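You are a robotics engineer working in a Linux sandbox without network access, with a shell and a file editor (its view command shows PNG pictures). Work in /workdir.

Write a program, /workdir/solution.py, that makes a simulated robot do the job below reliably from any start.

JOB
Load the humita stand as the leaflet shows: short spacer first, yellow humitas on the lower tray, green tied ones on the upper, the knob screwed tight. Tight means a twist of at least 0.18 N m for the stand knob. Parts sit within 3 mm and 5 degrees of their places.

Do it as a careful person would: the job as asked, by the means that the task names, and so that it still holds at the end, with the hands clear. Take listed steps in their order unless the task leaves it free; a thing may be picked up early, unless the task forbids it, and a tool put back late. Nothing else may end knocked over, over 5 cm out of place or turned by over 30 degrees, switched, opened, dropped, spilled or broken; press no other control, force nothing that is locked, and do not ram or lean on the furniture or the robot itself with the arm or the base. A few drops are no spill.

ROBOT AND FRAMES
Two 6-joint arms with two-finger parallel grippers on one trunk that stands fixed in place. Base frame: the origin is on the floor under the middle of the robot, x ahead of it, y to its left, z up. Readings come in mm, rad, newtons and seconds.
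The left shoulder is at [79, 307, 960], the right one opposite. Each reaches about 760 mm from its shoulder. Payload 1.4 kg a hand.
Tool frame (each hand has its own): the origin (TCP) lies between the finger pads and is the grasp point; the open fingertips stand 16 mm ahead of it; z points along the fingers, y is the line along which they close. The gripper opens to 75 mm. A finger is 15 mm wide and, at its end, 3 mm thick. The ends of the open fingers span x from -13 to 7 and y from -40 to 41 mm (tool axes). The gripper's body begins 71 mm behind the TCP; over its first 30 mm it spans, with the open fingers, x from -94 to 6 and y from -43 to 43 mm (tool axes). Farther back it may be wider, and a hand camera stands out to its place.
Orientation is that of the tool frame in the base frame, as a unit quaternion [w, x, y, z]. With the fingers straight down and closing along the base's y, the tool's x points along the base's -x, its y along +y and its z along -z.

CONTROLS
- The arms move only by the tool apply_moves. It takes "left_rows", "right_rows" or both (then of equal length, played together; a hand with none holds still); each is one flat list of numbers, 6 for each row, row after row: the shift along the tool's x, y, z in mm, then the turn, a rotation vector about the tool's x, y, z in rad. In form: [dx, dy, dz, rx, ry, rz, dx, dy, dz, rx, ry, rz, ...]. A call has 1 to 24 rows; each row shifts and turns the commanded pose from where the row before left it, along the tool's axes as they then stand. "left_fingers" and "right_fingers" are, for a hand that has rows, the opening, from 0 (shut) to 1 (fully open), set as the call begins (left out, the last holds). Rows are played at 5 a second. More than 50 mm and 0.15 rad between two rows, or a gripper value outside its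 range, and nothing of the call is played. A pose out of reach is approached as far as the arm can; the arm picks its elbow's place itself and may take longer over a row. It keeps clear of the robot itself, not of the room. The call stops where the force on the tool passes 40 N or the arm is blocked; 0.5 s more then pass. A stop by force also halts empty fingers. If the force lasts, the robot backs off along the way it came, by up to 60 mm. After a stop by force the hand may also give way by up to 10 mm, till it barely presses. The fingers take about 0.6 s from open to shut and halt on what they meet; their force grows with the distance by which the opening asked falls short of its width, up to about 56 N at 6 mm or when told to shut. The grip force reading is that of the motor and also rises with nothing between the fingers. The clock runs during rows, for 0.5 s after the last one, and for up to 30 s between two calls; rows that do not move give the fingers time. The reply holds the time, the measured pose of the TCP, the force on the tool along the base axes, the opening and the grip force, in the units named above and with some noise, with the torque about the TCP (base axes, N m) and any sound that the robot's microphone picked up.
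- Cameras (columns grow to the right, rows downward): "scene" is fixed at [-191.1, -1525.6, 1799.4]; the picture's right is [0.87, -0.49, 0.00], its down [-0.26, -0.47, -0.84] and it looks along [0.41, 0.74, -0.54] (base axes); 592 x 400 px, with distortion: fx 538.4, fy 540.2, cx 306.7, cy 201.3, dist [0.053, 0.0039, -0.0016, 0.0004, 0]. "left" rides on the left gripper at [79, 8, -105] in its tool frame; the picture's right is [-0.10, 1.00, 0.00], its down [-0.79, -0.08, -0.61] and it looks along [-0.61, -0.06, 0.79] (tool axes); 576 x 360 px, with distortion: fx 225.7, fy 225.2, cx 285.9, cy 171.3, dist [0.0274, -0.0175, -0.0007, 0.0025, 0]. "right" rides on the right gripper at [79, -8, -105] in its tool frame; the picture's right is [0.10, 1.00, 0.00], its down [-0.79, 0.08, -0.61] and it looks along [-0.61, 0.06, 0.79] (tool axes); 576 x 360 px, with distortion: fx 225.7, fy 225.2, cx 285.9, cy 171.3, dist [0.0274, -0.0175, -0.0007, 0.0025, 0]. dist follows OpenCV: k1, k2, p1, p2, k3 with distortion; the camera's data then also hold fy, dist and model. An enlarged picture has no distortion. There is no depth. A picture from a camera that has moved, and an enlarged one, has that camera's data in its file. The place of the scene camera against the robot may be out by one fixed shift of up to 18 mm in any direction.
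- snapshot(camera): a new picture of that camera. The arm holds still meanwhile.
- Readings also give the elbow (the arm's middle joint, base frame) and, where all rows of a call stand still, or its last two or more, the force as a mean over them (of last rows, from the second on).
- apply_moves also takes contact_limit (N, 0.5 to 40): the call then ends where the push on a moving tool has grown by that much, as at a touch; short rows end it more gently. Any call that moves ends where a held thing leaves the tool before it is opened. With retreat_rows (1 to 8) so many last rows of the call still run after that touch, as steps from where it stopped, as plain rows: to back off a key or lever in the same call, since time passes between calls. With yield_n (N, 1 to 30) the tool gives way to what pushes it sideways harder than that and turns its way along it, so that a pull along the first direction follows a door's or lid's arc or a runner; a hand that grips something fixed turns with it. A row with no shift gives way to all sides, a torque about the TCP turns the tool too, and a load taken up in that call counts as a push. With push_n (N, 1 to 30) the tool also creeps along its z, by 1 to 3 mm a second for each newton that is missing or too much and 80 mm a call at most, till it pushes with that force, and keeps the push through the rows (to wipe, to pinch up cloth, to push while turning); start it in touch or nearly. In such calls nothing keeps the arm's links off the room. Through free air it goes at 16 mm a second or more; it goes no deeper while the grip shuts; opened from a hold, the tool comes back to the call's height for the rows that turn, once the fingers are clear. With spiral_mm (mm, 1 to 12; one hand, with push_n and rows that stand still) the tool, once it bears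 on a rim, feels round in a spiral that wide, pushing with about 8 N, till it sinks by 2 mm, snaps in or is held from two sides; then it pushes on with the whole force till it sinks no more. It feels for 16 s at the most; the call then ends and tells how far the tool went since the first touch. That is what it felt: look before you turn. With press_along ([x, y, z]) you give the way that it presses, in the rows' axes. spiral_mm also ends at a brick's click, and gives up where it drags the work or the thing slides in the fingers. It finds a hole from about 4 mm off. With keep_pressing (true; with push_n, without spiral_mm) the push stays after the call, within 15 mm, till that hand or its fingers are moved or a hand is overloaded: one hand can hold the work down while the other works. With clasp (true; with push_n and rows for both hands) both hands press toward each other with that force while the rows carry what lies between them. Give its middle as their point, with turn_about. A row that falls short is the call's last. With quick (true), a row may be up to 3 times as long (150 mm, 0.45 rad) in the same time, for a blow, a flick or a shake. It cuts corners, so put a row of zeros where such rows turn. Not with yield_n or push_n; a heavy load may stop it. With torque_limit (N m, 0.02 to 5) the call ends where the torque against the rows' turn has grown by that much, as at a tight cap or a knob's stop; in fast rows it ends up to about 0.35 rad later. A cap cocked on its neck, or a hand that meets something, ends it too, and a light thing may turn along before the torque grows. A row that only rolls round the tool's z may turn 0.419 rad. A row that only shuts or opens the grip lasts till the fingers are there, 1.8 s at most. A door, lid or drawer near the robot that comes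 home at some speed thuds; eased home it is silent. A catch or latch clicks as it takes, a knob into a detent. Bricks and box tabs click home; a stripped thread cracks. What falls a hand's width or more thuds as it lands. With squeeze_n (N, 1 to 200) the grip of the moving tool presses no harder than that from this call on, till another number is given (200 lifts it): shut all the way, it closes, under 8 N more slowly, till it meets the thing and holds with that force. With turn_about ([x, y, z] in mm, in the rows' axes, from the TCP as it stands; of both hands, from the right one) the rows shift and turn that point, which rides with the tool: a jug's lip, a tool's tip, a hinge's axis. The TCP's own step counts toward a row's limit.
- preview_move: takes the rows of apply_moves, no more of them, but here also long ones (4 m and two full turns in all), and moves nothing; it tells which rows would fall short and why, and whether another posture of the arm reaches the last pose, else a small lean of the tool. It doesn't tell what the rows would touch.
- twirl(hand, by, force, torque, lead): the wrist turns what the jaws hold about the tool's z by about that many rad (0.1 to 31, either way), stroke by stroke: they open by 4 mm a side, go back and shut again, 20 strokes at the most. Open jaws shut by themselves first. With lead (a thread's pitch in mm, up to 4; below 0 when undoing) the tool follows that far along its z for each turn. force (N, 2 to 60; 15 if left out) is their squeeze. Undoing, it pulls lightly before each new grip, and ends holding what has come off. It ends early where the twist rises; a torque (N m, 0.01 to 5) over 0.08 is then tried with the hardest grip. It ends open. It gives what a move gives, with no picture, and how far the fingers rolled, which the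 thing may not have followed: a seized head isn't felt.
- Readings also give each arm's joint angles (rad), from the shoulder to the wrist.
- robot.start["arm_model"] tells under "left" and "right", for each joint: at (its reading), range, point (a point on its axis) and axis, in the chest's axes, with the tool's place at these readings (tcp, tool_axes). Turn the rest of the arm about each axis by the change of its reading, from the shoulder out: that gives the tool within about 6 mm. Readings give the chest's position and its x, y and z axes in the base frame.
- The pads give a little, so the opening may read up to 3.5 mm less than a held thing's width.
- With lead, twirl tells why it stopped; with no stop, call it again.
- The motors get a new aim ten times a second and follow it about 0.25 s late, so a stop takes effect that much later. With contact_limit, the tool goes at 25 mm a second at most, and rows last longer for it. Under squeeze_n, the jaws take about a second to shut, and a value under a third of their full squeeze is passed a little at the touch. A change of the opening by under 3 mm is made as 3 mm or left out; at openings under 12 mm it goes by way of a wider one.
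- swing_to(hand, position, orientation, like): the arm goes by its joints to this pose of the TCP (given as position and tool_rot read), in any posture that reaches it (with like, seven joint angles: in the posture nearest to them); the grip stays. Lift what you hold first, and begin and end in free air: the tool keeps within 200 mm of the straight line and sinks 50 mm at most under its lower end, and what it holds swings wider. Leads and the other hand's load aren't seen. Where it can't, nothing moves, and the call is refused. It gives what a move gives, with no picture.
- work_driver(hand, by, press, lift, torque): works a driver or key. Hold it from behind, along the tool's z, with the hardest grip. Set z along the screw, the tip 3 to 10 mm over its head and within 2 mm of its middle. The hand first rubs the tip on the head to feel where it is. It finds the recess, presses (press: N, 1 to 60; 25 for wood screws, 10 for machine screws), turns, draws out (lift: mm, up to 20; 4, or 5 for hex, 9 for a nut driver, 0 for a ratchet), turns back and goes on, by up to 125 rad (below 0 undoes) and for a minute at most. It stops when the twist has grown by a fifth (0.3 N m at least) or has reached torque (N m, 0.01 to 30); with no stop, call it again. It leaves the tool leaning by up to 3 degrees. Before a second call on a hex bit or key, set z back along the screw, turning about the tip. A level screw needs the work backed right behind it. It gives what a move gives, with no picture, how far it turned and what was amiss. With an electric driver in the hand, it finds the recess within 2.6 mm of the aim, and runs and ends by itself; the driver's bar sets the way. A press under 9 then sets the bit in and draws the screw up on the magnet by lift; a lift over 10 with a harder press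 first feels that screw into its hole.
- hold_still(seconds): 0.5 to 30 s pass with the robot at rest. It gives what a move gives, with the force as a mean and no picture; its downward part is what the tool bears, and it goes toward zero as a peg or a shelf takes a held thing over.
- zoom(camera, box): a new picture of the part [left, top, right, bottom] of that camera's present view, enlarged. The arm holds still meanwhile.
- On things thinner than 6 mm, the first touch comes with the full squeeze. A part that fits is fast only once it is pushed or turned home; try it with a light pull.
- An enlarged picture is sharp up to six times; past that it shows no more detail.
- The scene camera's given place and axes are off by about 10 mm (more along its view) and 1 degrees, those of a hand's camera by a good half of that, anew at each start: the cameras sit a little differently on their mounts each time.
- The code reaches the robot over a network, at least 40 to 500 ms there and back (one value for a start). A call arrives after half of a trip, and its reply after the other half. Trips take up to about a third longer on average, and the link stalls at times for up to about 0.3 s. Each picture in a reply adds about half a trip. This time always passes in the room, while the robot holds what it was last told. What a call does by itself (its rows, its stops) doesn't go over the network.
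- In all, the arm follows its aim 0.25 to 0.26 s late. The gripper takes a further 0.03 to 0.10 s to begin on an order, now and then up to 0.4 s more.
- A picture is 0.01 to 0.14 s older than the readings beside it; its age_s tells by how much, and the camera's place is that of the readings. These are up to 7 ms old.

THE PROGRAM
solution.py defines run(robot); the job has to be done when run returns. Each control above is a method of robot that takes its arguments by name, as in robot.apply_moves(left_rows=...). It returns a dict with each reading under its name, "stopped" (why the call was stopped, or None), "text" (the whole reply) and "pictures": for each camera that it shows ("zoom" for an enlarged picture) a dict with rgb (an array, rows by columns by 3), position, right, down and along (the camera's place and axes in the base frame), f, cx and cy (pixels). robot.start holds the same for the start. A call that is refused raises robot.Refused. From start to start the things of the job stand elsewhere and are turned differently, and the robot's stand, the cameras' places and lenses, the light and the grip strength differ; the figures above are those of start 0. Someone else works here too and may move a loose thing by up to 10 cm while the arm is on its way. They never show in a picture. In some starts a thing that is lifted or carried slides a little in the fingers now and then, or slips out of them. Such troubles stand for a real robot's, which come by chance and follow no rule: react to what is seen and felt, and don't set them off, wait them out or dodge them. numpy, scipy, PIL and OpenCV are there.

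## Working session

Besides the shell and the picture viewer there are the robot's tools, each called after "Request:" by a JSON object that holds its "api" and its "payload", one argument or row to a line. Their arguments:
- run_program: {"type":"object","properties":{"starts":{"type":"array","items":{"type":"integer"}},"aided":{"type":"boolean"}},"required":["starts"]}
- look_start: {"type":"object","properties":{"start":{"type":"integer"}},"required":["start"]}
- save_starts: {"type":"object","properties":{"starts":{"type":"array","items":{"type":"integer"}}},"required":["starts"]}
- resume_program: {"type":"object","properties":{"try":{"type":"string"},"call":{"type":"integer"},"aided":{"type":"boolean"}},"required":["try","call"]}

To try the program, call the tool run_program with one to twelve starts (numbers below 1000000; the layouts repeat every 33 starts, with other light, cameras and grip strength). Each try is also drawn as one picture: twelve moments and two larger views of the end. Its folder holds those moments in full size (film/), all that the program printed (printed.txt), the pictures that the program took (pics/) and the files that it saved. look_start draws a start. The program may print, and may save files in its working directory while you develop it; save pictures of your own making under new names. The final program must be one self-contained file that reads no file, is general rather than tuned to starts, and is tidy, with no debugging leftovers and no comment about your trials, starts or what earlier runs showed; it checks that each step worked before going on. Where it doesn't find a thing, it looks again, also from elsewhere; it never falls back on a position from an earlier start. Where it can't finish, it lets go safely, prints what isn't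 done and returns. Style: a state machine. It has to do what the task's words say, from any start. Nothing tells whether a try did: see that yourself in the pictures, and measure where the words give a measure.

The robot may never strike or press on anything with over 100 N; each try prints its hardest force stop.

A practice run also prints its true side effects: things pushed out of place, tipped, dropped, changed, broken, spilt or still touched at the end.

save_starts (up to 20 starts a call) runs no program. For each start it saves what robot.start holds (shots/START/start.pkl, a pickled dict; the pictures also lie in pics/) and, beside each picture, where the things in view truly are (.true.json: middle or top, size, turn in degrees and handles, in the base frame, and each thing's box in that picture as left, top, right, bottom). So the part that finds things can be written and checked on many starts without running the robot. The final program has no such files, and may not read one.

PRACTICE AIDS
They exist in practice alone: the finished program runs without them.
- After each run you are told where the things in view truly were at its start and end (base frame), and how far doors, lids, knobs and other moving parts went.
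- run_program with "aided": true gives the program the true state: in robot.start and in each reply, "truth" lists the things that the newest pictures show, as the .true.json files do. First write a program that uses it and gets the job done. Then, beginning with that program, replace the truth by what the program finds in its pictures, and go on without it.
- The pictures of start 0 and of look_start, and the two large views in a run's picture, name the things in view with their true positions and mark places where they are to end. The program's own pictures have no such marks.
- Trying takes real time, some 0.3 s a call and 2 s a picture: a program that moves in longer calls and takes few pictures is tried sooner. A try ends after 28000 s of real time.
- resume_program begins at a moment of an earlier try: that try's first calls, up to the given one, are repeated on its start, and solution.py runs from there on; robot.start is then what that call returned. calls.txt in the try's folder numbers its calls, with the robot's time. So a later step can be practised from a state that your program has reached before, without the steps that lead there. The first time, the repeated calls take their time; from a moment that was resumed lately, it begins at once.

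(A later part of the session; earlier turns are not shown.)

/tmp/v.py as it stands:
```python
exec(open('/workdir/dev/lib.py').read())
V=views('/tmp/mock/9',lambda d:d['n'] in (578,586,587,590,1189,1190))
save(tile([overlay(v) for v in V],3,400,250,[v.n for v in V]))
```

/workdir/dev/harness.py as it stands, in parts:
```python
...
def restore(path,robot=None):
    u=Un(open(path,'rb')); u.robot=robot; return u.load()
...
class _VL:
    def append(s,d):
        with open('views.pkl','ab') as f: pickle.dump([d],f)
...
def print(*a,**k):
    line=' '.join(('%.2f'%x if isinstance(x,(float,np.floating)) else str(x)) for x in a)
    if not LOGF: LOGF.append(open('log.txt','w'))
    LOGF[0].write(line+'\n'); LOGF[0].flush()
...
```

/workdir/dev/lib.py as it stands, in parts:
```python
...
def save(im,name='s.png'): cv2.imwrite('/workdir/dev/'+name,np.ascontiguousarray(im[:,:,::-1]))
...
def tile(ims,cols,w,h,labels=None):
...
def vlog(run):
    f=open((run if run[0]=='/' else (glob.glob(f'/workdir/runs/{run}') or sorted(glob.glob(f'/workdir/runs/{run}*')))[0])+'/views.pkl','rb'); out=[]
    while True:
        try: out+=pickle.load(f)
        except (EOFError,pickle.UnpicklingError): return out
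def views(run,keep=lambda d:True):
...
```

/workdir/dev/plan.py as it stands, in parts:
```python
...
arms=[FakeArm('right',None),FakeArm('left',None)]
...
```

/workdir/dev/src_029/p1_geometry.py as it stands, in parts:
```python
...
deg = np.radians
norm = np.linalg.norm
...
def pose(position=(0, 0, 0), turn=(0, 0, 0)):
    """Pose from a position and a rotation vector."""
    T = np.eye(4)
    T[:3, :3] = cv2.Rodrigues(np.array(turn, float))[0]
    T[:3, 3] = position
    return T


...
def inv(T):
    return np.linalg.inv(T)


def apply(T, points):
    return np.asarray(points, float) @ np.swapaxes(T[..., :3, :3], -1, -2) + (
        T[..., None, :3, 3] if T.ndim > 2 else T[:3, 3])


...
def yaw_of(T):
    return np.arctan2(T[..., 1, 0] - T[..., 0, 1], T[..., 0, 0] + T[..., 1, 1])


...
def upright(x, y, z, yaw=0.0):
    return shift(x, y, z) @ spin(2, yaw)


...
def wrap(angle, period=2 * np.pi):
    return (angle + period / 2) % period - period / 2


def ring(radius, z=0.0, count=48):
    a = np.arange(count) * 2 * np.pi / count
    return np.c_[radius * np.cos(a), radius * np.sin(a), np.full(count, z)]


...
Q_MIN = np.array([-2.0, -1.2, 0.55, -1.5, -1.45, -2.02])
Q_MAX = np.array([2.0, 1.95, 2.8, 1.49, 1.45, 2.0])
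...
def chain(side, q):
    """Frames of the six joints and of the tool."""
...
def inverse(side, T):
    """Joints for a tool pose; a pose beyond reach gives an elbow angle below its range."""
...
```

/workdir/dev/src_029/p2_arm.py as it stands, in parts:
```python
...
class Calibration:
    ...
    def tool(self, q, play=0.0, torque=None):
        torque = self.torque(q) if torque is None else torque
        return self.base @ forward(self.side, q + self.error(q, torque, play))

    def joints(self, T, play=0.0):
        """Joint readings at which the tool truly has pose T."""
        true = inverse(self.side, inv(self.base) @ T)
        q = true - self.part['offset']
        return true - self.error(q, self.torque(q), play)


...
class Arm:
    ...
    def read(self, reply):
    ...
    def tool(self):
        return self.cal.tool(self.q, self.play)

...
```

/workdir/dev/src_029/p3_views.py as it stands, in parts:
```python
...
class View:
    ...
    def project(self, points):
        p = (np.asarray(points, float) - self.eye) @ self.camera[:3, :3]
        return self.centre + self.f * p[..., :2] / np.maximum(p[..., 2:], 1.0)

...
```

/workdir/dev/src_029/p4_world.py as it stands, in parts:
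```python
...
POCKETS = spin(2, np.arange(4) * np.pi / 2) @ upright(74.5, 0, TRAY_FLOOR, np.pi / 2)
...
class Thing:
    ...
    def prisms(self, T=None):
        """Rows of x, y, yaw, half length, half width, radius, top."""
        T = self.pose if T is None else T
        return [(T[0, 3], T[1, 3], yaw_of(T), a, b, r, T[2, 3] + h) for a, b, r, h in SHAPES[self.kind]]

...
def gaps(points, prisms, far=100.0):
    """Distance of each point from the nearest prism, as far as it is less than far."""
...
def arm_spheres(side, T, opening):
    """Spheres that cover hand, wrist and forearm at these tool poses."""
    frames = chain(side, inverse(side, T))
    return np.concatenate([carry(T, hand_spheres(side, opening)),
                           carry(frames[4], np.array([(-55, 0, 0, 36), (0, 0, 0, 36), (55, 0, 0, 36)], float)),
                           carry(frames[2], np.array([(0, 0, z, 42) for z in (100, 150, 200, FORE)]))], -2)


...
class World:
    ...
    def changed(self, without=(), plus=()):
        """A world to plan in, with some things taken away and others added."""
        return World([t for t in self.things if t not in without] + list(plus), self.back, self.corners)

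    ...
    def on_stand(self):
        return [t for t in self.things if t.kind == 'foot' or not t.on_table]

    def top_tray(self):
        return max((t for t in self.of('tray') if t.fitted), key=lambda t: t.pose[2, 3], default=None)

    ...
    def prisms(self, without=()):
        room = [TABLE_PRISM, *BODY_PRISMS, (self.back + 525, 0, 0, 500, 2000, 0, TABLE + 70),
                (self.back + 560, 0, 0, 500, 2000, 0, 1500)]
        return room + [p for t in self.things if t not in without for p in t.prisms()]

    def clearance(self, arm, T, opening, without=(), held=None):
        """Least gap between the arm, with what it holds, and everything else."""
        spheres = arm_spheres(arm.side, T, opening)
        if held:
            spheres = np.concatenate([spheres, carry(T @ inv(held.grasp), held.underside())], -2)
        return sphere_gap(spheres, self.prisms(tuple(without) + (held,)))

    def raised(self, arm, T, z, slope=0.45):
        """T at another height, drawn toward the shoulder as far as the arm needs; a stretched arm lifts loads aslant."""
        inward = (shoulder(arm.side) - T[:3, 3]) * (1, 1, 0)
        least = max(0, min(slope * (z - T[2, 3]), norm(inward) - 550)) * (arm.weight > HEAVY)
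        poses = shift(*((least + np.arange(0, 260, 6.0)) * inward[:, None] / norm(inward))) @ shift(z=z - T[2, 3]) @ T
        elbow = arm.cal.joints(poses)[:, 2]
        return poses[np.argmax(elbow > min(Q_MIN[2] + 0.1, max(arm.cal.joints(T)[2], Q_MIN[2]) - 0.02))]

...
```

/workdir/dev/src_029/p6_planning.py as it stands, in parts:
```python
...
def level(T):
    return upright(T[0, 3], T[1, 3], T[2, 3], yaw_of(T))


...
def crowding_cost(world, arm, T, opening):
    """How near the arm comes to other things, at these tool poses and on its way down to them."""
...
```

```bash
cd /workdir; cat > dev/final.py <<'E'
exec(open('/workdir/dev/lib.py').read())
def judge(things):
    foot=[t for t in things if t[0]=='foot'][-1]; F=upright(*foot[1][:2],0,deg(foot[2])); out=[]
    for z in (791,857):
        tr=[t for t in things if t[0]=='tray' and abs(t[1][2]-z)<5 and norm(np.array(t[1][:2])-foot[1][:2])<6]
        if not tr: out.append('no tray'); continue
        T=upright(*tr[-1][1][:2],0,deg(tr[-1][2])); hs={}
        for t in things:
            if t[0]=='humita' and abs(t[1][2]-z)<9:
                H=upright(*t[1][:2],0,deg(t[2])); e=[]
                for G in (T,F):
                    P=G@POCKETS; k=norm(P[:,:2,3]-H[:2,3],axis=1).argmin(); X=inv(P[k])@H; e+=[norm(X[:2,3]),abs(np.degrees(wrap(yaw_of(X),np.pi)))]
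                if e[0]<30: hs[k]=e
        e=np.array(list(hs.values())).reshape(-1,4)
        out.append('n%d dyaw %2d tray %.1f/%.0f foot %.1f/%.0f'%(len(e),(tr[-1][2]-foot[2]+45)%90-45,*e.max(0,initial=0)))
    return ' | '.join(out)
K={'steamer stand foot':'foot','steamer tray':'tray','cheese humita':'humita','sweet humita':'humita'}
if __name__=='__main__':
  for run in sorted(glob.glob('/workdir/runs/'+sys.argv[1]+'*')):
    things=[(K[t['name']],t['centre'],t['yaw']) for d in vlog(run.split('/')[-1])[-70:] for t in d['truth'] or [] if t['name'] in K]
    print(run[-7:],judge(things))
E
python dev/final.py 029; cat dev/v.py; sed -n 1,13p dev/lib.py; sed -n 23,60p dev/lib.py
```

```text
start19 n4 dyaw -1 tray 1.2/1 foot 2.4/1 | n4 dyaw -1 tray 1.6/1 foot 2.3/1
start20 n4 dyaw -3 tray 1.6/1 foot 4.8/4 | n4 dyaw  0 tray 1.4/1 foot 1.4/1
start21 n4 dyaw  0 tray 1.9/0 foot 1.7/0 | n4 dyaw  0 tray 2.3/1 foot 2.3/1
start23 n4 dyaw  0 tray 1.5/1 foot 1.5/1 | n4 dyaw  0 tray 2.2/1 foot 2.2/1
start25 n4 dyaw  0 tray 1.7/1 foot 1.7/1 | n4 dyaw  0 tray 2.2/1 foot 2.2/1
start26 n4 dyaw  0 tray 2.9/0 foot 2.6/0 | n4 dyaw -3 tray 2.0/0 foot 5.7/3
start27 n4 dyaw  0 tray 1.7/1 foot 1.7/1 | n4 dyaw  0 tray 1.9/1 foot 1.9/1
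start28 n4 dyaw  0 tray 2.7/1 foot 2.7/1 | n4 dyaw -1 tray 1.8/1 foot 2.5/1
start29 n4 dyaw  0 tray 2.0/0 foot 2.0/0 | n4 dyaw -2 tray 1.8/1 foot 5.4/3
start30 n4 dyaw  3 tray 2.5/3 foot 5.3/6 | n4 dyaw -2 tray 2.3/3 foot 3.8/5
start31 n4 dyaw -1 tray 2.0/1 foot 3.3/1 | n4 dyaw  0 tray 1.6/0 foot 1.6/0
_start4 n4 dyaw  0 tray 1.4/1 foot 1.4/1 | n4 dyaw  0 tray 2.6/0 foot 2.6/0
exec(open('/workdir/dev/lib.py').read())
V=[v for v in views(sys.argv[1]) if any(int(a.split('-')[0])<=v.n<=int(a.split('-')[-1]) or a in v.who for a in sys.argv[3:] if a[0].isdigit()) or any(a in v.who[:1] for a in sys.argv[3:])]
cols=int(sys.argv[2]); w=min(576,1440//cols)
save(tile([overlay(v) for v in V],cols,w,w*5//8,[f'{v.n} {v.arm.side[0]} '+'<'.join(v.who[:2]) for v in V]))
import glob,pickle,sys,json,time
for _f in sorted(glob.glob('/workdir/src/p*.py')): exec(compile(open(_f).read(),_f,'exec'))
np.set_printoptions(precision=2,suppress=True,linewidth=170)
def save(im,name='s.png'): cv2.imwrite('/workdir/dev/'+name,np.ascontiguousarray(im[:,:,::-1]))
def gridded(v,plane,xs,ys,cell,step=10,lab=2):
    im=v.flatten(v.rgb,plane,np.arange(*xs,cell),np.arange(*ys,cell)); ov=im.copy()
    for x in range(int(np.ceil(xs[0]/step))*step,xs[1],step):
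        u=int(round((x-xs[0])/cell)); cv2.line(ov,(u,0),(u,im.shape[0]),(255,255,0) if x else (255,0,0),1)
        if x%(lab*step)==0: cv2.putText(im,str(x),(u+2,12),0,.4,(255,255,0),1); cv2.putText(ov,str(x),(u+2,12),0,.4,(255,255,0),1)
    for y in range(int(np.ceil(ys[0]/step))*step,ys[1],step):
        u=int(round((y-ys[0])/cell)); cv2.line(ov,(0,u),(im.shape[1],u),(255,255,0) if y else (255,0,0),1)
        if y%(lab*step)==0: cv2.putText(im,str(y),(2,u-2),0,.4,(255,255,0),1); cv2.putText(ov,str(y),(2,u-2),0,.4,(255,255,0),1)
    return cv2.addWeighted(im,.72,ov,.28,0)
    if len(mm)==2:
        tt=tt[np.argsort(tt[:,1])]; mm=mm[np.argsort(mm[:,1])]; ang=lambda p:np.arctan2(*(p[1]-p[0])[::-1])
        D['fix']=shift(*mm.mean(0))@spin(2,ang(mm)-ang(tt))@shift(*-tt.mean(0))
    return D
def draw(v,T,clouds,im=None,col=(255,0,0),scale=1):
    im=cv2.resize(v.rgb,None,fx=scale,fy=scale,interpolation=cv2.INTER_CUBIC) if im is None else im
    for c in clouds:
        for p in (v.project(outline(v,apply(T,c),90)[0])+.5)*scale-.5: cv2.circle(im,(int(p[0]*8),int(p[1]*8)),5,col,-1,cv2.LINE_AA,3)
    return im
def tile(ims,cols,w,h,labels=None):
    out=[]
    for i,im in enumerate(ims):
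        s=min(w/im.shape[1],h/im.shape[0]); im=cv2.resize(im,None,fx=s,fy=s,interpolation=cv2.INTER_CUBIC if s>1 else cv2.INTER_AREA)
        if im.ndim==2: im=np.dstack([im]*3)
        c=np.zeros((h,w,3),np.uint8); c[:im.shape[0],:im.shape[1]]=im[:h,:w]
        if labels: cv2.putText(c,str(labels[i]),(3,13),0,0.42,(255,255,0),1)
        out.append(c)
    while len(out)%cols: out.append(np.zeros((h,w,3),np.uint8))
    return np.vstack([np.hstack(out[i:i+cols]) for i in range(0,len(out),cols)])
def vlog(run):
    f=open((run if run[0]=='/' else (glob.glob(f'/workdir/runs/{run}') or sorted(glob.glob(f'/workdir/runs/{run}*')))[0])+'/views.pkl','rb'); out=[]
    while True:
        try: out+=pickle.load(f)
        except (EOFError,pickle.UnpicklingError): return out
def views(run,keep=lambda d:True):
    out=[]
    for d in filter(keep,vlog(run)):
        a=FakeArm(d['side'],d['cal']); a.table_colour=d['colour']
        d['rgb']=cv2.imdecode(np.frombuffer(d['jpg'],'u1'),1)
        v=undump(d,{d['side']:a}); v.n=d['n']; v.who=d['who']; v.held=d['held']; v.truth=d['truth']
        v.world=World()
        for k,T,f in d['things']:
            t=Thing(k,T); t.fitted=f; v.world.things.append(t)
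        out.append(v)
    return out
FULL={k:[c for c,_,_ in p] for k,p in OUTLINES.items()}
for k,h in (('short spacer',22),('long spacer',36)): FULL[k]=FULL[k]+[np.vstack([ring(12,0),ring(12,h)])]
FULL['foot']=FULL['foot']+[np.vstack([ring(4,130),ring(4,144),ring(3,146)])]
```

View /workdir/start0/pics/000_scene.png

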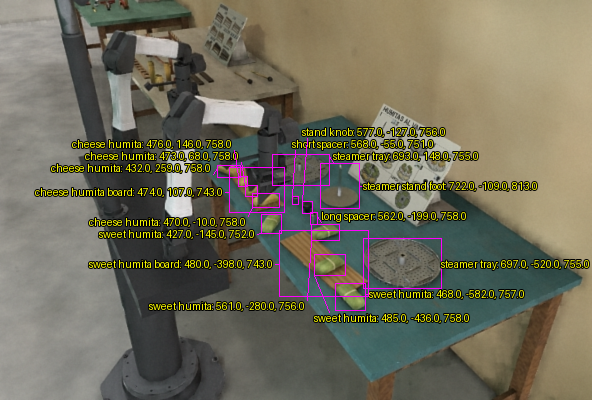

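```bash
cd /workdir; python dev/v.py 029_start29 3 531 534; cp dev/s.png dev/m0.png; python - <<'E'
exec(open('/workdir/dev/lib.py').read())
V=[v for v in views('029_start19',lambda d:367<d['n']<435)]
ims=[];lab=[]
for v in V:
    p=apply(inv(v.camera) if hasattr(v,'camera') else np.eye(4),[(484,13,760)])
    uv=v.project(np.array([(484.,13,760)]))[0]
    uv=np.ravel(uv)[:2]
    if 0<uv[0]<576 and 0<uv[1]<360:
        im=cv2.copyMakeBorder(v.rgb,60,60,60,60,0); u,w=uv.astype(int); ims.append(im[w:w+120,u:u+120]); lab.append(v.n)
save(tile(ims,7,180,180,lab))
E
```

```text
(no output)
```

View /workdir/dev/s.png

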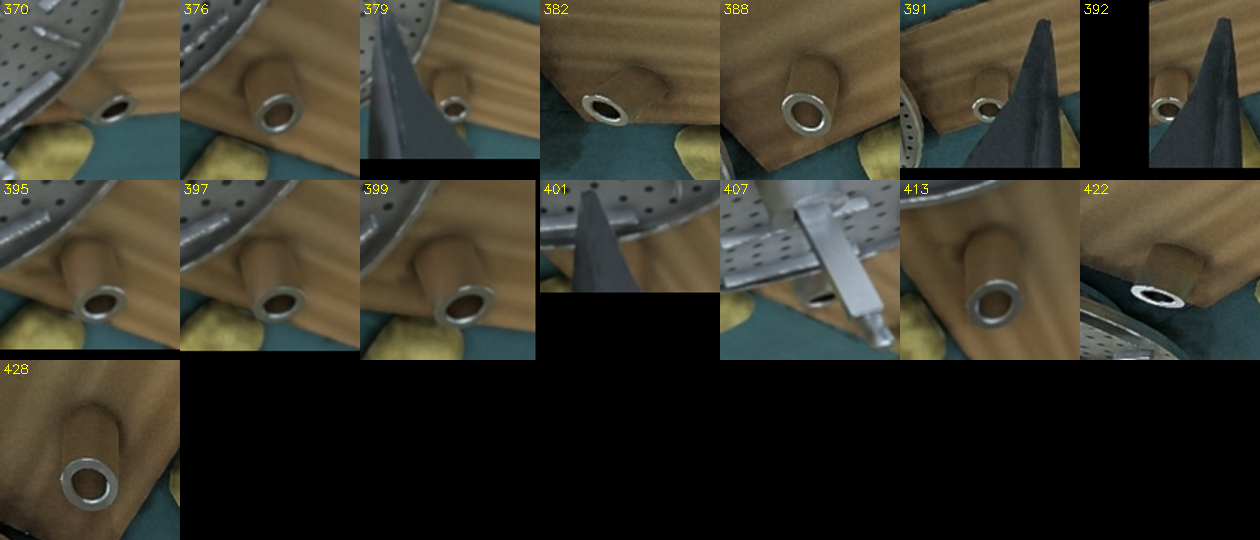

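View /workdir/dev/m0.png

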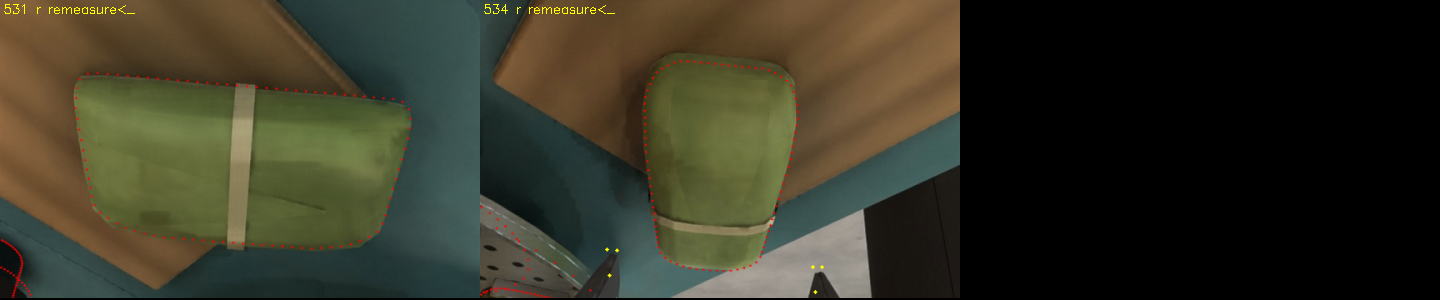

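```bash
cd /workdir; sed -n 1,265p src/p5*
```

```text
# ---------------------------------------------------------------- colours and outlines

def ramp(x, zero, one):
    return np.clip((x - zero) / (one - zero), 0, 1)


def log_colours(rgb):
    """Red and blue against green, and the green itself, as logarithms."""
    red, green, blue = np.moveaxis(np.log(cv2.GaussianBlur(rgb.astype('f4'), (0, 0), 0.7) + 4), -1, 0)
    return np.dstack([red - green, blue - green, green])


def table_colour(views):
    """Log colours of the table's teal top, which all other colours are measured against."""
    c = np.vstack([log_colours(v.rgb)[::3, ::3].reshape(-1, 3) for v in views])
    tealness = c[:, 1] - c[:, 0]
    return np.median(c[(tealness > 0.7 * np.percentile(tealness, 90)) & (c[:, 2] > 3.6)], 0)


def hand_mask(view):
    """Where the picture shows the hand itself, or something else that is known to bar the view."""
    body = np.c_[tuple(grid((-94, 8), (-47, 47), (-92, -58)))]
    hand = [apply(view.tool, p) for p in (finger_points(view.width, 1), finger_points(view.width, -1), body)]
    mask = np.zeros(view.rgb.shape[:2], 'u1')
    for points in hand + view.screens:
        points = points[view.depth(points) > 5]
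        if len(points):
            cv2.fillConvexPoly(mask, cv2.convexHull(view.project(points).astype('i4')), 1)
    return cv2.distanceTransform(1 - mask, cv2.DIST_L2, 3) < 0.024 * view.f


def layer(view, name):
    """How much each pixel looks like one material, 0 to 1; not a number where the hand is in the way."""
    if not view.layers:
        red, blue, light = np.moveaxis(log_colours(view.rgb) - view.arm.table_colour, -1, 0)
        hue = red + 0.3 * blue
        yellow = ramp(blue, -0.27, -0.43) * ramp(hue, 0.17, 0.26) * ramp(hue, 0.44, 0.37)
        green = ramp(blue, -0.17, -0.35) * ramp(hue, 0.27, 0.19)
        string = ramp(blue, -0.17, -0.28) * ramp(hue, 0.38, 0.32) * ramp(blue, -0.46, -0.38)
        wood = ramp(blue, -0.2, -0.32) * ramp(hue, 0.37, 0.44)
        plain = ramp(red + 0.5 * np.maximum(0, -0.8 - light), 0.12, 0.28)
        dark = plain * ramp(light, -0.3, -0.65) * ramp(blue, -0.35, -0.2)
        steel = plain * (1 - dark) * (1 - np.maximum(np.maximum(yellow, green), 0.6 * wood))
        layers = {'yellow humita': yellow, 'green humita': np.maximum(green, string), 'wood': wood,
                  'bare': (1 - plain) * ramp(blue, -0.3, -0.14), 'steel': steel, 'dark': dark,
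                  'black': (dark + plain * ramp(blue, -0.3, -0.15)) / 2}
        layers['covered'] = 1 - layers['bare']
        hand = hand_mask(view)
        view.layers = {key: np.where(hand, 255, image * 254 + 0.5).astype('u1') for key, image in layers.items()}
    return cv2.LUT(view.layers[name], np.r_[np.linspace(0, 1, 255), np.nan].astype('f4'))


def sample(view, image, points):
    uv = view.project(points).astype('f4')
    return cv2.remap(image, uv[..., 0], uv[..., 1], cv2.INTER_LINEAR, borderValue=np.nan)


def outline(view, cloud, count=70):
    """Points along the silhouette of a convex cloud, with outward normals across the line of sight."""
    uv = view.project(cloud)
    first = cv2.convexHull(uv.astype('f4'), returnPoints=False)[:, 0]
    second = np.roll(first, -1)
    length = norm(uv[second] - uv[first], axis=1)
    ends = np.cumsum(length)
    marks = (np.arange(count) + 0.5) / count * ends[-1]
    k = np.searchsorted(ends, marks)
    edge = cloud[second[k]] - cloud[first[k]]
    points = cloud[second[k]] - edge * ((ends[k] - marks) / length[k])[:, None]
    normals = np.cross(edge, points - view.eye)
    normals *= np.sign(((points - cloud.mean(0)) * normals).sum(1, keepdims=True))
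    return points, normals / (norm(normals, axis=1, keepdims=True) + 1e-9)


def find_edges(view, image, points, normals, reach):
    """Along each normal: where the image falls most steeply, and by how much (not a number if unseen)."""
    half = max(0.5, 1.3 * view.depth(points).mean() / view.f, reach / 8)
    along = np.arange(-reach - half, reach + half * 1.01, half / 3)
    profile = sample(view, image, points[:, None] + along[:, None] * normals[:, None])
    fall, along = profile[:, :-6] - profile[:, 6:], along[3:-3]
    seen = np.isfinite(fall[:, np.abs(along) < min(reach, 2.5) + half / 3]).all(1) & ~(profile > 0.7).all(1)
    fall = np.nan_to_num(fall)
    best = (fall * np.exp(-0.5 * (along / reach) ** 2)).argmax(1)
    share = np.maximum(fall, 0) ** 2 * (np.abs(along - along[best, None]) < 1.4 * half) + 1e-9
    return (share * along).sum(1) / share.sum(1), np.where(seen, fall[np.arange(len(best)), best], np.nan)


def fit_outline(views, parts, T, spread, reach=6.0, barriers=(), slack=0.35):
    """Move a model till its outlines lie on the pictures' edges.

    parts: (cloud in the model's frame, layer, +1 if that layer lies inside the outline, else -1).
    spread: how far the pose may be off, along and about the model's axes.
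    barriers: prisms that may stand before the model.
    Returns the pose, the share of the visible outline that an edge bears out, and the visible share."""
    start, x, spread = T, np.zeros(6), np.array(spread, float)
    for reach in np.maximum(reach * np.array([1, 0.8, 0.5, 0.3, 0.2, 0.2]), 3 * slack):
        rows, offsets, falls, doubts = [], [], [], []
        for view, (cloud, name, sign) in itertools.product(views, parts):
            points, normals = outline(view, apply(T, cloud))
            offset, fall = find_edges(view, layer(view, name), points, sign * normals, reach)
            local = normals @ T[:3, :3] * sign
            rows.append(np.c_[local, np.cross(apply(inv(T), points), local)])
            offsets.append(offset)
            falls.append(np.where(hidden(view.eye, points, barriers), np.nan, fall))
            doubts.append(np.hypot(slack, 0.002 * view.depth(points)))
        A, b, fall, doubt = (np.concatenate(v) for v in (rows, offsets, falls, doubts))
        strength, step = ramp(np.nan_to_num(fall), 0.12, 0.4), np.zeros(6)
        for width in reach * np.array([1, 0.6, 0.4, 0.3]):
            w = strength / (1 + ((b - A @ step) / np.maximum(width, 1.5 * doubt)) ** 2) ** 2 / doubt ** 2 / 6
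            step = np.linalg.solve(A.T @ (A * w[:, None]) + np.diag(spread ** -2), A.T @ (w * b) - x / spread ** 2)
        x += step
        T = start @ pose(x[:3], x[3:])
    seen = np.isfinite(fall)
    good = (strength > 0.3) & (np.abs(b - A @ step) < 2.5 * doubt)
    return T, good.sum() / max(seen.sum(), 1), seen.mean()


def slab(*levels):
    """Cloud of rounded rectangles, each given by half length, half width, corner radius and height."""
    a = deg(np.arange(0, 91, 22.5))
    return np.array([(sx * (l - r + r * np.cos(t)), sy * (w - r + r * np.sin(t)), z)
                     for l, w, r, z in levels for sx in (1, -1) for sy in (1, -1) for t in a])


# What each kind of thing shows to a camera.
HUMITA_SHAPE = slab((42.2, 13.5, 8, 0), (44.9, 17.1, 6.4, 1.5), (45, 19.9, 6.1, 4), (44.4, 22, 9, 8),
                    (43.4, 21, 5.5, 13), (40.8, 21.2, 12.6, 18), (35.8, 18.4, 13.7, 22), (16.7, 3.7, 3.7, 25))
OUTLINES = {'foot': [(ring(69.8, 9.5, 96), 'covered', 1)],
            'tray': [(ring(118, 8, 96), 'covered', 1)],
            'board': [(slab((160, 52.5, 1, 0), (160, 52.5, 1, 6)), 'wood', 1)],
            'knob': [(np.vstack([ring(17.6, 17), ring(17.6, 30), ring(15, 33)]), 'black', 1),
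                     (np.vstack([ring(10.7, 0), ring(10.7, 17)]), 'black', 1)],
            'short spacer': [(ring(12.2, 22), 'steel', 1), (ring(7.6, 22), 'steel', -1)],
            'long spacer': [(ring(12.2, 36), 'steel', 1), (ring(7.6, 36), 'steel', -1)],
            'yellow humita': [(HUMITA_SHAPE, 'yellow humita', 1)],
            'green humita': [(HUMITA_SHAPE, 'green humita', 1)]}
# Seen from above at a height: bands of distance from the footprint's edge, their layer and their weight.
LOOKS = {'foot': (9, [(-70, -4, 'covered', 1), (5, 18, 'covered', -1), (-70, -4, 'wood', -0.3)]),
         'tray': (5, [(-119, -6, 'steel', 1), (6, 24, 'steel', -0.5), (6, 24, 'covered', -0.5)]),
         'board': (6, [(-14, -2, 'wood', 1.4), (3, 14, 'wood', -1.4)]),
         'knob': (26, [(-18, -3, 'dark', 1), (8, 16, 'dark', -1)]),
         'short spacer': (22, [(-4, 0, 'steel', 1.3), (-12, -6, 'steel', -0.5), (3, 10, 'steel', -0.9)]),
         'long spacer': (36, [(-4, 0, 'steel', 1.3), (-12, -6, 'steel', -0.5), (3, 10, 'steel', -0.9)]),
         'yellow humita': (15, [(-22, -3, 'yellow humita', 1), (5, 12, 'yellow humita', -0.8)]),
         'green humita': (15, [(-22, -3, 'green humita', 1), (5, 12, 'green humita', -0.8)])}
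# What the likeness from above and the borne-out share of the outline come to at least, where it differs from most.
LEAST_MERIT = {'board': 0.7, 'foot': 1.0, 'knob': 1.2}


class TopView:
    """Several pictures merged into maps of a part of the table, or of a tray's floor."""

    def __init__(self, views, low, high, cell=2.0, floor=TABLE):
        self.views, self.cell, self.floor, self.maps, self.fits = views, cell, floor, {}, {}
        self.xs, self.ys = np.arange(low[0], high[0], cell), np.arange(low[1], high[1], cell)
        self.points = np.stack(np.meshgrid(self.xs, self.ys), -1).astype('f4')

    def map(self, name, height):
        if (name, height) not in self.maps:
            points = np.dstack([self.points, np.full(self.points.shape[:2], self.floor + height, 'f4')])
            total, weights = 0, 1e-4
            for view in self.views:
                values = sample(view, layer(view, name), points)
                weight = np.isfinite(values) * view.sharpness(points) ** 2
                total, weights = total + np.nan_to_num(values) * weight, weights + weight
            self.maps[name, height] = (total / weights).astype('f4')
        return self.maps[name, height]

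    def likeness(self, kind):
        """For each cell: how much it looks like the middle of such a thing, and at which yaw."""
        if kind not in self.fits:
            (a, b, r, _), (height, bands) = SHAPES[kind][0], LOOKS[kind]
            cells = int((np.hypot(a, b) + r + 24) / self.cell)
            offsets = np.stack(np.meshgrid(*[np.arange(-cells, cells + 1) * self.cell] * 2), -1)
            best, yaws = np.zeros((2,) + self.points.shape[:2], 'f4')
            for yaw in deg(np.arange(70, 111, 2) if kind == 'board' else np.arange(0, 180, 10) if a else [0]):
                away = side_gaps(offsets, [(0, 0, yaw, a, b, r)])
                kernels = {}
                for inner, outer, name, weight in bands:
                    band = (away >= inner) & (away <= outer)
                    kernels[name] = kernels.get(name, 0) + weight * band / band.sum()
                score = sum(cv2.filter2D(self.map(name, height), -1, kernel, borderType=cv2.BORDER_CONSTANT)
                            for name, kernel in kernels.items())
                yaws[score > best], best = yaw, np.maximum(score, best)
            self.fits[kind] = best, yaws
        return self.fits[kind]

    def candidates(self, kind, allowed, count):
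        """Likely places of such a thing, the best first: (x, y, yaw, likeness)."""
        score, yaw = self.likeness(kind)
        score, places = score * allowed, []
        while len(places) < count and score.max() > 0.2:
            at = np.unravel_index(score.argmax(), score.shape)
            places.append(tuple(map(float, (*self.points[at], yaw[at], score[at]))))
            score = score * (side_gaps(self.points, [places[-1][:3] + SHAPES[kind][0]]) > 6)
        return places

    def is_free(self, xy):
        """Whether the bare table or a board shows at a place."""
        near = norm(self.points - xy, axis=-1) < 12
        return not near.any() or (self.map('bare', 0) + self.map('wood', 6))[near].mean() > 0.4

    def table_outline(self):
        """Corners of the table top, as far as it is seen."""
        bare = cv2.morphologyEx((self.map('bare', 0) > 0.8).astype('u1'), cv2.MORPH_OPEN, np.ones((7, 7)))
        _, labels, stats, _ = cv2.connectedComponentsWithStats(bare)
        largest = 1 + stats[1:, cv2.CC_STAT_AREA].argmax()
        return cv2.approxPolyDP(cv2.convexHull(self.points[labels == largest]), 5, True)[:, 0].astype(float)


def best_views(views, thing, count):
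    """The pictures that show a thing most sharply."""
    points = apply(thing.pose, thing.rim(min(thing.height, 25)))[None]
    merits = [np.isfinite(sample(v, layer(v, 'bare'), points)).mean() ** 3 * v.sharpness(points).mean()
              for v in views]
    return [views[k] for k in np.argsort(merits)[::-1][:count] if merits[k] > 0.25 * max(merits)]


def measure(world, views, kind, T, reach=7.0):
    """Pose of a thing that rests on something near pose T, and how well the pictures bear it out."""
    for reach in (reach, 3.0):
        z, tipped = world.support(kind, T)
        T = upright(*T[:2, 3], z, yaw_of(T))
        spread = [10, 10, 1.2 if tipped else 0.5, 0.15 if tipped else 0.01, 0.06 if tipped else 0.01,
                  0.3 if SHAPES[kind][0][0] else 1e-4]
        T, borne_out, visible = fit_outline(views, OUTLINES[kind], T, spread, reach, world.barriers(T))
    return T, borne_out * min(1, visible / 0.3)


def find_things(world, top, kind, lenience=0.0):
    """Things of one kind that the world doesn't hold yet, as many as may be left."""
    count, least = COUNTS[kind] - len(world.of(kind)), LEAST_MERIT.get(kind, 1.42) - lenience
    solid = [t.prisms()[0] for t in world.things if t.kind != 'board' and t.pose[2, 3] > top.floor - 3]
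    allowed = side_gaps(top.points, solid + BODY_PRISMS) > 8
    if top.floor == TABLE:
        allowed &= world.inside_table(top.points) > 0
    else:
        allowed &= norm(top.points - world.top_tray().xy, axis=-1) < 112
    likely, found = [], []
    for x, y, yaw, likeness in top.candidates(kind, allowed, count + 3) if count else ():
        guess = upright(x, y, top.floor, yaw)
        views = best_views(top.views, Thing(kind, guess), 4)
        if views and likeness + 1 > least:
            T, borne_out = measure(world, views, kind, guess)
            likely.append((likeness + borne_out, Thing(kind, T)))
    beside = [t for t in world.of(*SMALL) if abs(t.pose[2, 3] - top.floor) < 12]
    for merit, thing in sorted(likely, key=lambda entry: -entry[0]):
        inner = apply(thing.pose, np.vstack([thing.rim(grow=-6), thing.rim() / 2]))
        if merit > least and side_gaps(inner, [t.prisms()[0] for t in beside + found]).min() > 0:
            found.append(thing)
    return found[:count]


# ---------------------------------------------------------------- the rod, and the spacers on it

ROD_SQUARE = 128.0


def rod_edges(eye, lowest):
    """Edges of the rod above a height that show from an eye in the foot's frame, as pairs of ends."""
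    bearing = heading(eye)
    edges = [apply(spin(2, bearing), [(0, y, max(131, lowest + 2)), (0, y, 144)]) for y in (-4, 4)]
    tip, collar = ring(3, ROD_TOP, 16), apply(spin(2, bearing - np.pi / 2), ring(4, 144, 16)[1:8])
    edges += list(zip(tip, np.roll(tip, 1, 0))) + list(zip(collar, collar[1:]))
    for face in spin(2, np.arange(4) * np.pi / 2) if lowest < ROD_SQUARE else ():
        x, y, z = apply(inv(face), eye)
```

```bash
cd /workdir; cat dev/ck.py; ls runs/029_start29/ck_05*; ls runs/029_start29/film | paste -sd' '; sed -n 531,546p runs/029_start29/calls.txt | paste -sd';' | cut -c1-500; grep -A14 'does not get to the green' runs/029_start29/log.txt | cut -c1-150 | grep -v things
```

```text
# load checkpoints offline
import glob,pickle,sys
exec(open('/workdir/solution.py').read().split('def run(robot):\n    drive')[0] if False else open('/workdir/solution.py').read())
import builtins; print=builtins.print
runs/029_start29/ck_0508.pkl
runs/029_start29/ck_0528.pkl
runs/029_start29/ck_0541.pkl
runs/029_start29/ck_0543.pkl
runs/029_start29/ck_0577.pkl
runs/029_start29/ck_0589.pkl
00_0s.png 01_37s.png 02_93s.png 03_136s.png 04_231s.png 05_323s.png 06_502s.png 07_692s.png 08_903s.png 09_1058s.png 10_1238s.png 11_1426s.png
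531 903.0 s zoom;532 908.7 s apply_moves;533 909.6 s swing_to;534 909.8 s zoom;535 912.0 s apply_moves;536 913.1 s apply_moves;537 914.3 s apply_moves;538 915.4 s apply_moves;539 916.5 s apply_moves;540 917.6 s apply_moves;541 918.7 s apply_moves;542 920.1 s apply_moves;543 922.2 s apply_moves;544 925.8 s apply_moves;545 929.1 s apply_moves;546 929.3 s zoom
Trouble: the hand does not get to the green humita
#### call 541 t=919 real 1664 cpu 57 recover
#### call 543 t=922 real 1675 cpu 57 survey
  tray 571 [-2.1  2.4 -0.1] [ 0.1  0.  -2.4] 123 z 101.1 tilt 0.1
  tray 573 [-0.5  0.3  0.7] [0.  0.1 0.1] 123 z 101.8 tilt 0.1
  tray 575 [0.4 0.1 0. ] [-0. -0. -0.] 123 z 101.9 tilt 0.1
  tray 577 [-0.   0.2 -0.6] [ 0. -0. -0.] 122 z 101.2 tilt 0.1
#### call 577 t=966 real 1745 cpu 60 choose
== green humita left tilt 0 cost 0.2 from [377.5 -58.2 746.1] to [398.8  73.7 844.5] yaw 102
  meas 579 [0.4 0.9 0.1] [ 0.2  0.1 -0.6] 1.00
  meas 582 [ 0.2 -0.3  0. ] [-0.  -0.1  0.3] 1.00
  gripped 587 43.40 7.00 [ 0.4 -0.  -0.3] [-0.1 -0.  -0. ]
  inhand 589 [-0.9  0.8  1. ] [-0.1  0.7  0.5]  [100.  60.] w 43.40 tilt []
  inhand 592 [-0.2 -0.1 -0.3] [-0.   0.3  0.2]  [100.  60.] w 43.40 tilt [1]
```

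```bash
cd /workdir; cat > /tmp/t.py <<'E'
exec(open('/workdir/dev/ck.py').read())
np.set_printoptions(precision=2,suppress=True)
job=restore('runs/029_start29/ck_0541.pkl')['job']; arm=job.arms[0]; w=job.world
T=arm.tool; print(arm.q,arm.opening,arm.width,arm.force,arm.moment); print(T)
_,_,thing,grasp,_=job.transfer; G=level(thing.pose)@grasp
for X in (T,G):
    S=arm_spheres('right',X,64); P=w.prisms([thing]); g=gaps(S,P[1:])-S[:,3]; k=np.argsort(g)[:40]
    for i in [i for i in k if i>=80][:5]: print(i,len(S),S[i],apply(inv(X),S[i,:3]),g[i])
for t in w.on_stand(): print(t.kind,t.pose[:3,3])
print(chain('right',inverse('right',T))[4][:3])
job=restore('runs/029_start21/ck_0473.pkl')['job']
E
python /tmp/t.py
```

```text
[ 0.5   0.81  1.57  0.9  -0.59 -1.84] 64 63.9 [-8.3 -7.8  5.6] [ 0.67 -0.22 -0.05]
[[  0.53  -0.78  -0.33 376.54]
 [ -0.69  -0.62   0.38 -67.75]
 [ -0.5    0.02  -0.86 770.02]
 [  0.     0.     0.     1.  ]]
84 110 [395.67 -39.79 865.33  15.  ] [-57. -30. -78.] 15.263797760009766
80 110 [382.5  -22.64 877.89  15.  ] [-82. -30. -78.] 17.881237030029297
88 110 [408.83 -56.93 852.77  15.  ] [-32. -30. -78.] 21.750064849853516
84 110 [399.09 -36.38 867.19  15.  ] [-57. -30. -78.] 12.12690544128418
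80 110 [385.84 -19.26 879.69  15.  ] [-82. -30. -78.] 16.69862174987793
88 110 [412.33 -53.51 854.69  15.  ] [-32. -30. -78.] 17.347305297851562
tray [469.27  86.61 841.2 ]
tray [469.27  86.61 776.1 ]
foot [469.27  86.61 740.  ]
yellow humita [449.97 160.16 779.15]
yellow humita [396.53  70.67 779.31]
yellow humita [488.05  15.49 778.75]
yellow humita [540.9  105.15 779.18]
green humita [487.8   14.78 844.98]
green humita [452.36 160.12 844.83]
green humita [540.91 106.68 844.55]
long spacer [469.27  86.61 806.  ]
short spacer [469.27  86.61 754.  ]
[[  -0.86   -0.38   -0.33  407.95]
 [  -0.49    0.78    0.38 -100.93]
 [   0.11    0.49   -0.86  935.87]]
```

```bash
cd /workdir; python - <<'E'
import cv2,numpy as np
ims=[cv2.imread(f'/workdir/runs/029_start{s}/film/{f}') for s,f in ((29,'08_903s.png'),)]
print(ims[0].shape)
import glob
fs=sorted(glob.glob('/workdir/runs/029_start29/film/*'))
cv2.imwrite('/workdir/dev/s.png',cv2.resize(ims[0],None,fx=1.5,fy=1.5,interpolation=cv2.INTER_CUBIC))
E
```

```text
(400, 640, 3)
```

View /workdir/dev/s.png

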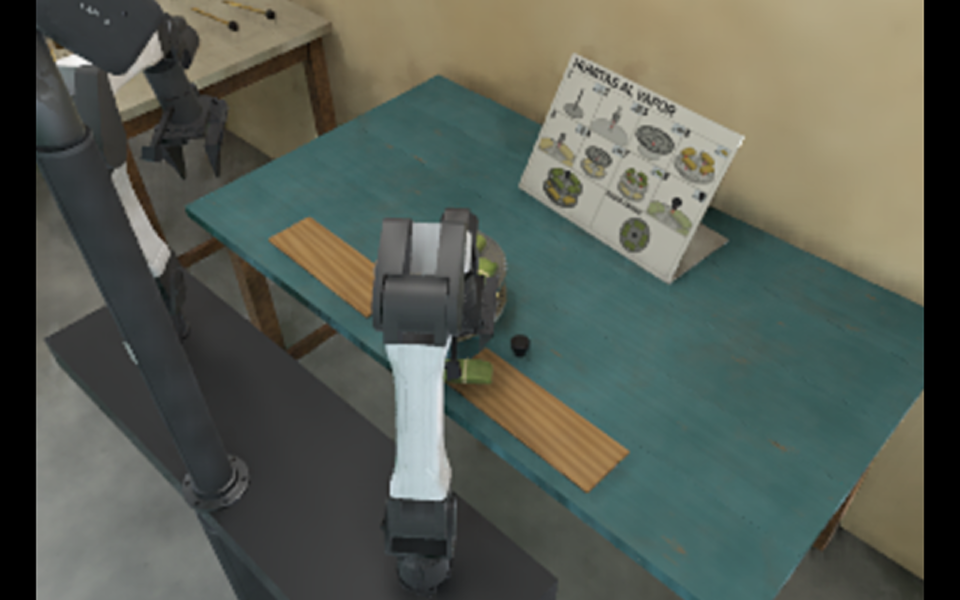

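```bash
cd /workdir; cat > /tmp/t.py <<'E'
exec(open('/workdir/dev/ck.py').read())
np.set_printoptions(precision=2,suppress=True)
job=restore('runs/029_start29/ck_0541.pkl')['job']; arm=job.arms[0]; w=job.world
T=arm.tool
_,_,thing,grasp,_=job.transfer; G=level(thing.pose)@grasp
for X in (T,G):
    S=arm_spheres('right',X,64); P=[p for t in w.on_stand() for p in t.prisms()]; g=gaps(S,P)-S[:,3]; k=np.argsort(g)[:40]
    for i in k[:3]: print(i,S[i],apply(inv(X),S[i,:3]),g[i])
    print('crowd',crowding_cost(w.changed([thing]),arm,X,64))
    tr=w.top_tray(); R=apply(inv(X),apply(tr.pose,np.vstack([ring(119,8,360),ring(119,0,360)]))); R=R[(R[:,1]>-62)&(R[:,0]>-100)]; print(R[::4])
job=restore('runs/029_start21/ck_0473.pkl')['job']; arm=job.cell.active; w=job.world; t=job.transfer
T=w.raised(arm,(w.top_tray().pose@job.pocket)@arm.held.grasp,((w.top_tray().pose@job.pocket)@arm.held.grasp)[2,3]+36,0)
print(arm.q,arm.cal.joints(T),arm.tool[:3,3],T[:3,3],w.clearance(arm,np.array([arm.tool,T]),44,held=arm.held))
start=arm.tool
for z in range(880,1120,45):
    a, b = w.raised(arm, start, max(z, start[2, 3]), 0), w.raised(arm, T, max(z, T[2, 3]), 0)
    q = arm.cal.joints(np.array([start + (a - start) * k / 5 for k in range(1, 6)]+ [b + (T - b) * k / 5 for k in range(6)]))
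    path = np.clip(np.vstack([q[:4], np.linspace(q[4], q[5], 24), q[6:]]), Q_MIN - 0.02, Q_MAX + 0.02)
    print(z,w.clearance(arm, arm.cal.tool(path), 44, held=arm.held).round(0)[[0,1,2,3,4,8,12,16,20,24,27,28,29,30,31,32]])
E
python /tmp/t.py
```

```text
77 [417.13 -27.44 844.11   0.  ] [-43.5 -55.  -62. ] 6.4088592529296875
73 [389.43 -12.45 847.36   0.  ] [-70.  -42.5 -50. ] 8.228469848632812
72 [417.94 -32.34 827.76   0.  ] [-31.5 -53.  -50. ] 10.554061889648438
crowd 0.0
[[-98.73 -47.6  -36.15]
 [-91.55 -47.64 -40.31]
 [-84.39 -48.25 -44.48]
 [-77.29 -49.44 -48.63]
 [-70.29 -51.21 -52.73]
 [-63.41 -53.53 -56.77]
 [-56.7  -56.41 -60.73]
 [-50.19 -59.82 -64.59]
 [-96.52 -47.84 -28.19]
 [-89.33 -47.73 -32.35]
 [-82.16 -48.21 -36.52]
 [-75.05 -49.25 -40.67]
 [-68.02 -50.87 -44.79]
 [-61.11 -53.06 -48.85]
 [-54.35 -55.8  -52.83]
 [-47.78 -59.08 -56.72]]
77 [421.12 -24.01 846.58   0.  ] [-43.5 -55.  -62. ] 1.6483078002929688
73 [393.53  -8.76 849.44   0.  ] [-70.  -42.5 -50. ] 2.7867584228515625
72 [422.23 -28.71 830.19   0.  ] [-31.5 -53.  -50. ] 5.548942565917969
crowd 0.05847472043151356
[[-99.16 -41.87 -33.47]
 [-91.96 -41.85 -37.61]
 [-84.78 -42.41 -41.75]
 [-77.65 -43.55 -45.85]
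 [-70.6  -45.26 -49.9 ]
 [-63.67 -47.53 -53.88]
 [-56.9  -50.36 -57.77]
 [-50.31 -53.72 -61.55]
 [-43.94 -57.6  -65.2 ]
 [-37.82 -61.99 -68.71]
 [-93.37 -41.78 -27.57]
 [-86.17 -41.91 -31.72]
 [-79.   -42.61 -35.85]
 [-71.88 -43.89 -39.94]
 [-64.86 -45.74 -43.97]
 [-57.97 -48.16 -47.93]
 [-51.24 -51.12 -51.79]
 [-44.7  -54.61 -55.54]
 [-38.39 -58.62 -59.16]]
[-1.22  1.16  0.85  0.71 -0.69 -1.01] [-0.34  1.01  0.71  1.05  0.68  1.01] [ 327.68 -212.24  790.86] [553.32  44.82 902.16] [10.84 28.34]
880 [ 10.  10.  12.  21.  36.  58.  23.  -9. -12.   2.  28.  28.  28.  28.  28.  28.]
925 [ 9.  9. 26. 50. 58. 58. 33. 14. 12. 13. 36. 34. 33. 32. 31. 28.]
970 [ 7. 18. 49. 58. 58. 58. 58. 58. 49. 52. 58. 54. 43. 35. 31. 28.]
1015 [ 4. 32. 58. 58. 58. 58. 58. 58. 58. 58. 58. 58. 58. 46. 33. 28.]
1060 [ 5. 48. 58. 58. 58. 58. 58. 58. 58. 58. 58. 58. 58. 58. 36. 28.]
1105 [ 8. 58. 58. 58. 58. 58. 58. 58. 58. 58. 58. 58. 58. 58. 41. 28.]
```

```bash
cd /workdir; f() { awk "/^== tray/{n++} n==$2{print; if(++k>$3) exit}" runs/029_start$1/log.txt | sed 's/  */ /g' | cut -c1-150; }; f 20 1 18; f 26 2 20; awk '/meas 3[67][0-9]|tray 3[678][0-9]|release/' runs/029_start30/log.txt | sed 's/  */ /g' | sed -n 3,12p | cut -c1-120;  awk '/tray (59[0-9]|6[0-3][0-9])/' runs/029_start30/log.txt | sed 's/  */ /g' | cut -c1-120
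```

```text
== tray left tilt 40 cost 0.0 from [625.9 307.7 740.2] to [530.3 87. 776. ] yaw 17
 meas 212 [-0. -0.3 0. ] [-0.4 0.6 -5.4] 193
 meas 215 [0.2 0.8 0. ] [0. 0. 0.] 158
 gripped 219 26.50 55.10 [-0.1 -0.1 1.5] [-0.4 0.1 -0.3]
 inhand 221 [ 0.2 -0. -0.2] [ 0.1 -0. -0.2] 134 [] w 26.50 tilt [2]
 inhand 223 [-0. 0. 0.] [ 0. -0. 0.] 132 [] w 26.50 tilt [1]
 sink 229 True 134 [-1.6 0.4 -2. ] [ 0.2 0.7 -0.2]
 sink 230 True 118 [-0.4 1.1 -2.1] [0.3 0.3 0.2]
 sink 231 True 95 [0.2 0. 1. ] [ 0. -0.2 0. ]
 sink 232 True 70 [-0. 0.3 -0. ] [ 0.2 -0. -0. ]
 sink 233 True 48 [0. 0. 0.9] [ 0.3 0.2 -0. ]
 tray 237 [-0.4 0.3 -0.1] [ 0. 0. -2.8] 177 z 35.9 tilt 0.0
#### call 237 t=414 real 746 cpu 50 choose
== yellow humita left tilt 40 cost 0.7 from [369.7 145.7 744.9] to [602.1 105.4 779.2] yaw -76
 meas 239 [ 0.7 -0. 0.7] [-0.5 1.4 -0.5] 1.00
 meas 242 [-2.2 0.2 -0.3] [ 0.2 -0.9 0.5] 1.00
 gripped 244 43.30 4.70 [0.6 0. 0.5] [ 0.1 0. -0. ]
 inhand 246 [ 0.8 -0. -0.6] [-0. -1.2 -0.1] [96. 71.4] w 43.30 tilt [18]
 anchor moved 249 [ 3.7 -1. 3.8] dt 0.90
== tray left tilt 55 cost 2.3 from [698.1 169.2 740.1] to [ 570.9 -136.7 842. ] yaw -26
 meas 474 [ 0.7 -0.1 -0. ] [ -0.1 0.5 -10.1] 188
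 meas 477 [-0.1 0.7 0. ] [ 0. 0. -0.] 84
 gripped 482 26.20 59.70 [-0.7 0.4 0.5] [0.9 0.7 0.5]
 inhand 484 [ 0.2 -0.2 -0.1] [-0.2 -0.7 -0.2] 29 [] w 26.20 tilt [2]
 inhand 486 [-0.1 -0.1 0.2] [-0. -0.1 -0.1] 29 [] w 26.20 tilt [2]
 sink 491 True 134 [-0.7 0.4 -1.8] [ 0.2 0.2 -0. ]
 sink 492 True 118 [-0.5 -0.1 -4.1] [0.1 0.4 0.1]
 sink 493 True 104 [ 0.3 -0.2 2.9] [-0.1 -0.1 0.1]
 [494 apply_moves] {'left hand out of reach, approached as far as the arm can': "row 1 (row 1: the arm can't take that pose from this posture; short b
 send stop 494 left hand out of reach, approached as far as the a q [-0.7, 1.04, 0.97, 0.22, 0.03, -0.02] c []
 tray 498 [-0.2 0.4 0.4] [-0.1 -0.1 -2.7] 192 z 102.4 tilt 0.1
#### call 498 t=772 real 1424 cpu 52 choose
== green humita right tilt 50 cost 0.9 from [ 474.5 -353.7 746.1] to [606.4 -70.7 845.7] yaw -28
 meas 501 [1.5 0.7 0.1] [-0.1 -0.1 -0.2] 1.00
 meas 504 [ 0.2 -0.1 -0.1] [ 0. -0.1 -0.3] 0.98
 gripped 506 43.20 7.80 [-0.5 0.1 -0.8] [ 0.3 0.3 -0. ]
 inhand 508 [0.8 0.2 0. ] [ 0.1 -0.7 -0.3] [100. 62.9] w 43.20 tilt []
 inhand 512 [ 1.2 -0.1 -3.4] [-0. -5.1 0.1] [76.2 60. ] w 43.20 tilt [1]
 tray 513 [ 0.6 0.8 -0.6] [ 0.1 0.1 -0.1] 101 z 101.9 tilt 0.0
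 tray 520 [ 0.6 0.8 -0.1] [-0.5 0. 0.1] 87 z 101.7 tilt 0.5
 tray 368 [-1.2 2.8 0.3] [ 0. -0.1 0.2] 101 z 37.8 tilt 2.5
 tray 371 [-1.1 -1.4 -0.1] [-0.5 -1.1 -0.1] 60 z 37.7 tilt 1.3
 tray 376 [-1. -0. -0.9] [-0.6 -0.7 0.8] 59 z 36.7 tilt 0.5
 tray 381 [0.7 0.5 0.4] [-0.4 0. 3.7] 56 z 37.1 tilt 0.2
 release [-2.1 1.3 6.8] [ 0.3 0. -3.7]
 tray 385 [ 2.3 -1.3 -1.6] [ 0.1 -0.1 -0.2] 122 z 35.5 tilt 0.2
 tray 388 [ 0.6 -0.2 -0.1] [-0. -0. 0.] 103 z 35.4 tilt 0.2
 release [ 0.1 -0.1 2.5] [ 0.2 0.6 -0.1]
 release [-0.8 0. 5.1] [-0.1 -0. 0.1]
 release [ 0.4 -0.4 6.2] [-0. 0.1 0.1]
 tray 596 [-1.2 -0.5 -0.2] [ 0.2 -0.2 0.1] 86 z 102.9 tilt 2.9
 tray 600 [0.8 0.6 0.1] [ 2. -1.6 -0.7] 128 z 103.0 tilt 0.4
 tray 616 [-0.5 -0.9 -0.6] [ 0. -0.2 -0.1] 73 z 102.4 tilt 0.2
 tray 623 [-0.6 -0.3 -0.7] [ 0. -0.6 -0.5] 66 z 101.7 tilt 0.4
 tray 627 [ 0.1 -0.3 0.1] [ 0.1 -0. -0.5] 68 z 101.9 tilt 0.4
 tray 631 [ 0.2 -0.4 -0.3] [-0.2 0.1 -0.8] 67 z 101.6 tilt 0.3
 tray 635 [1.3 0.8 0.8] [-0. 0.2 -0.2] 94 z 102.4 tilt 0.1
```

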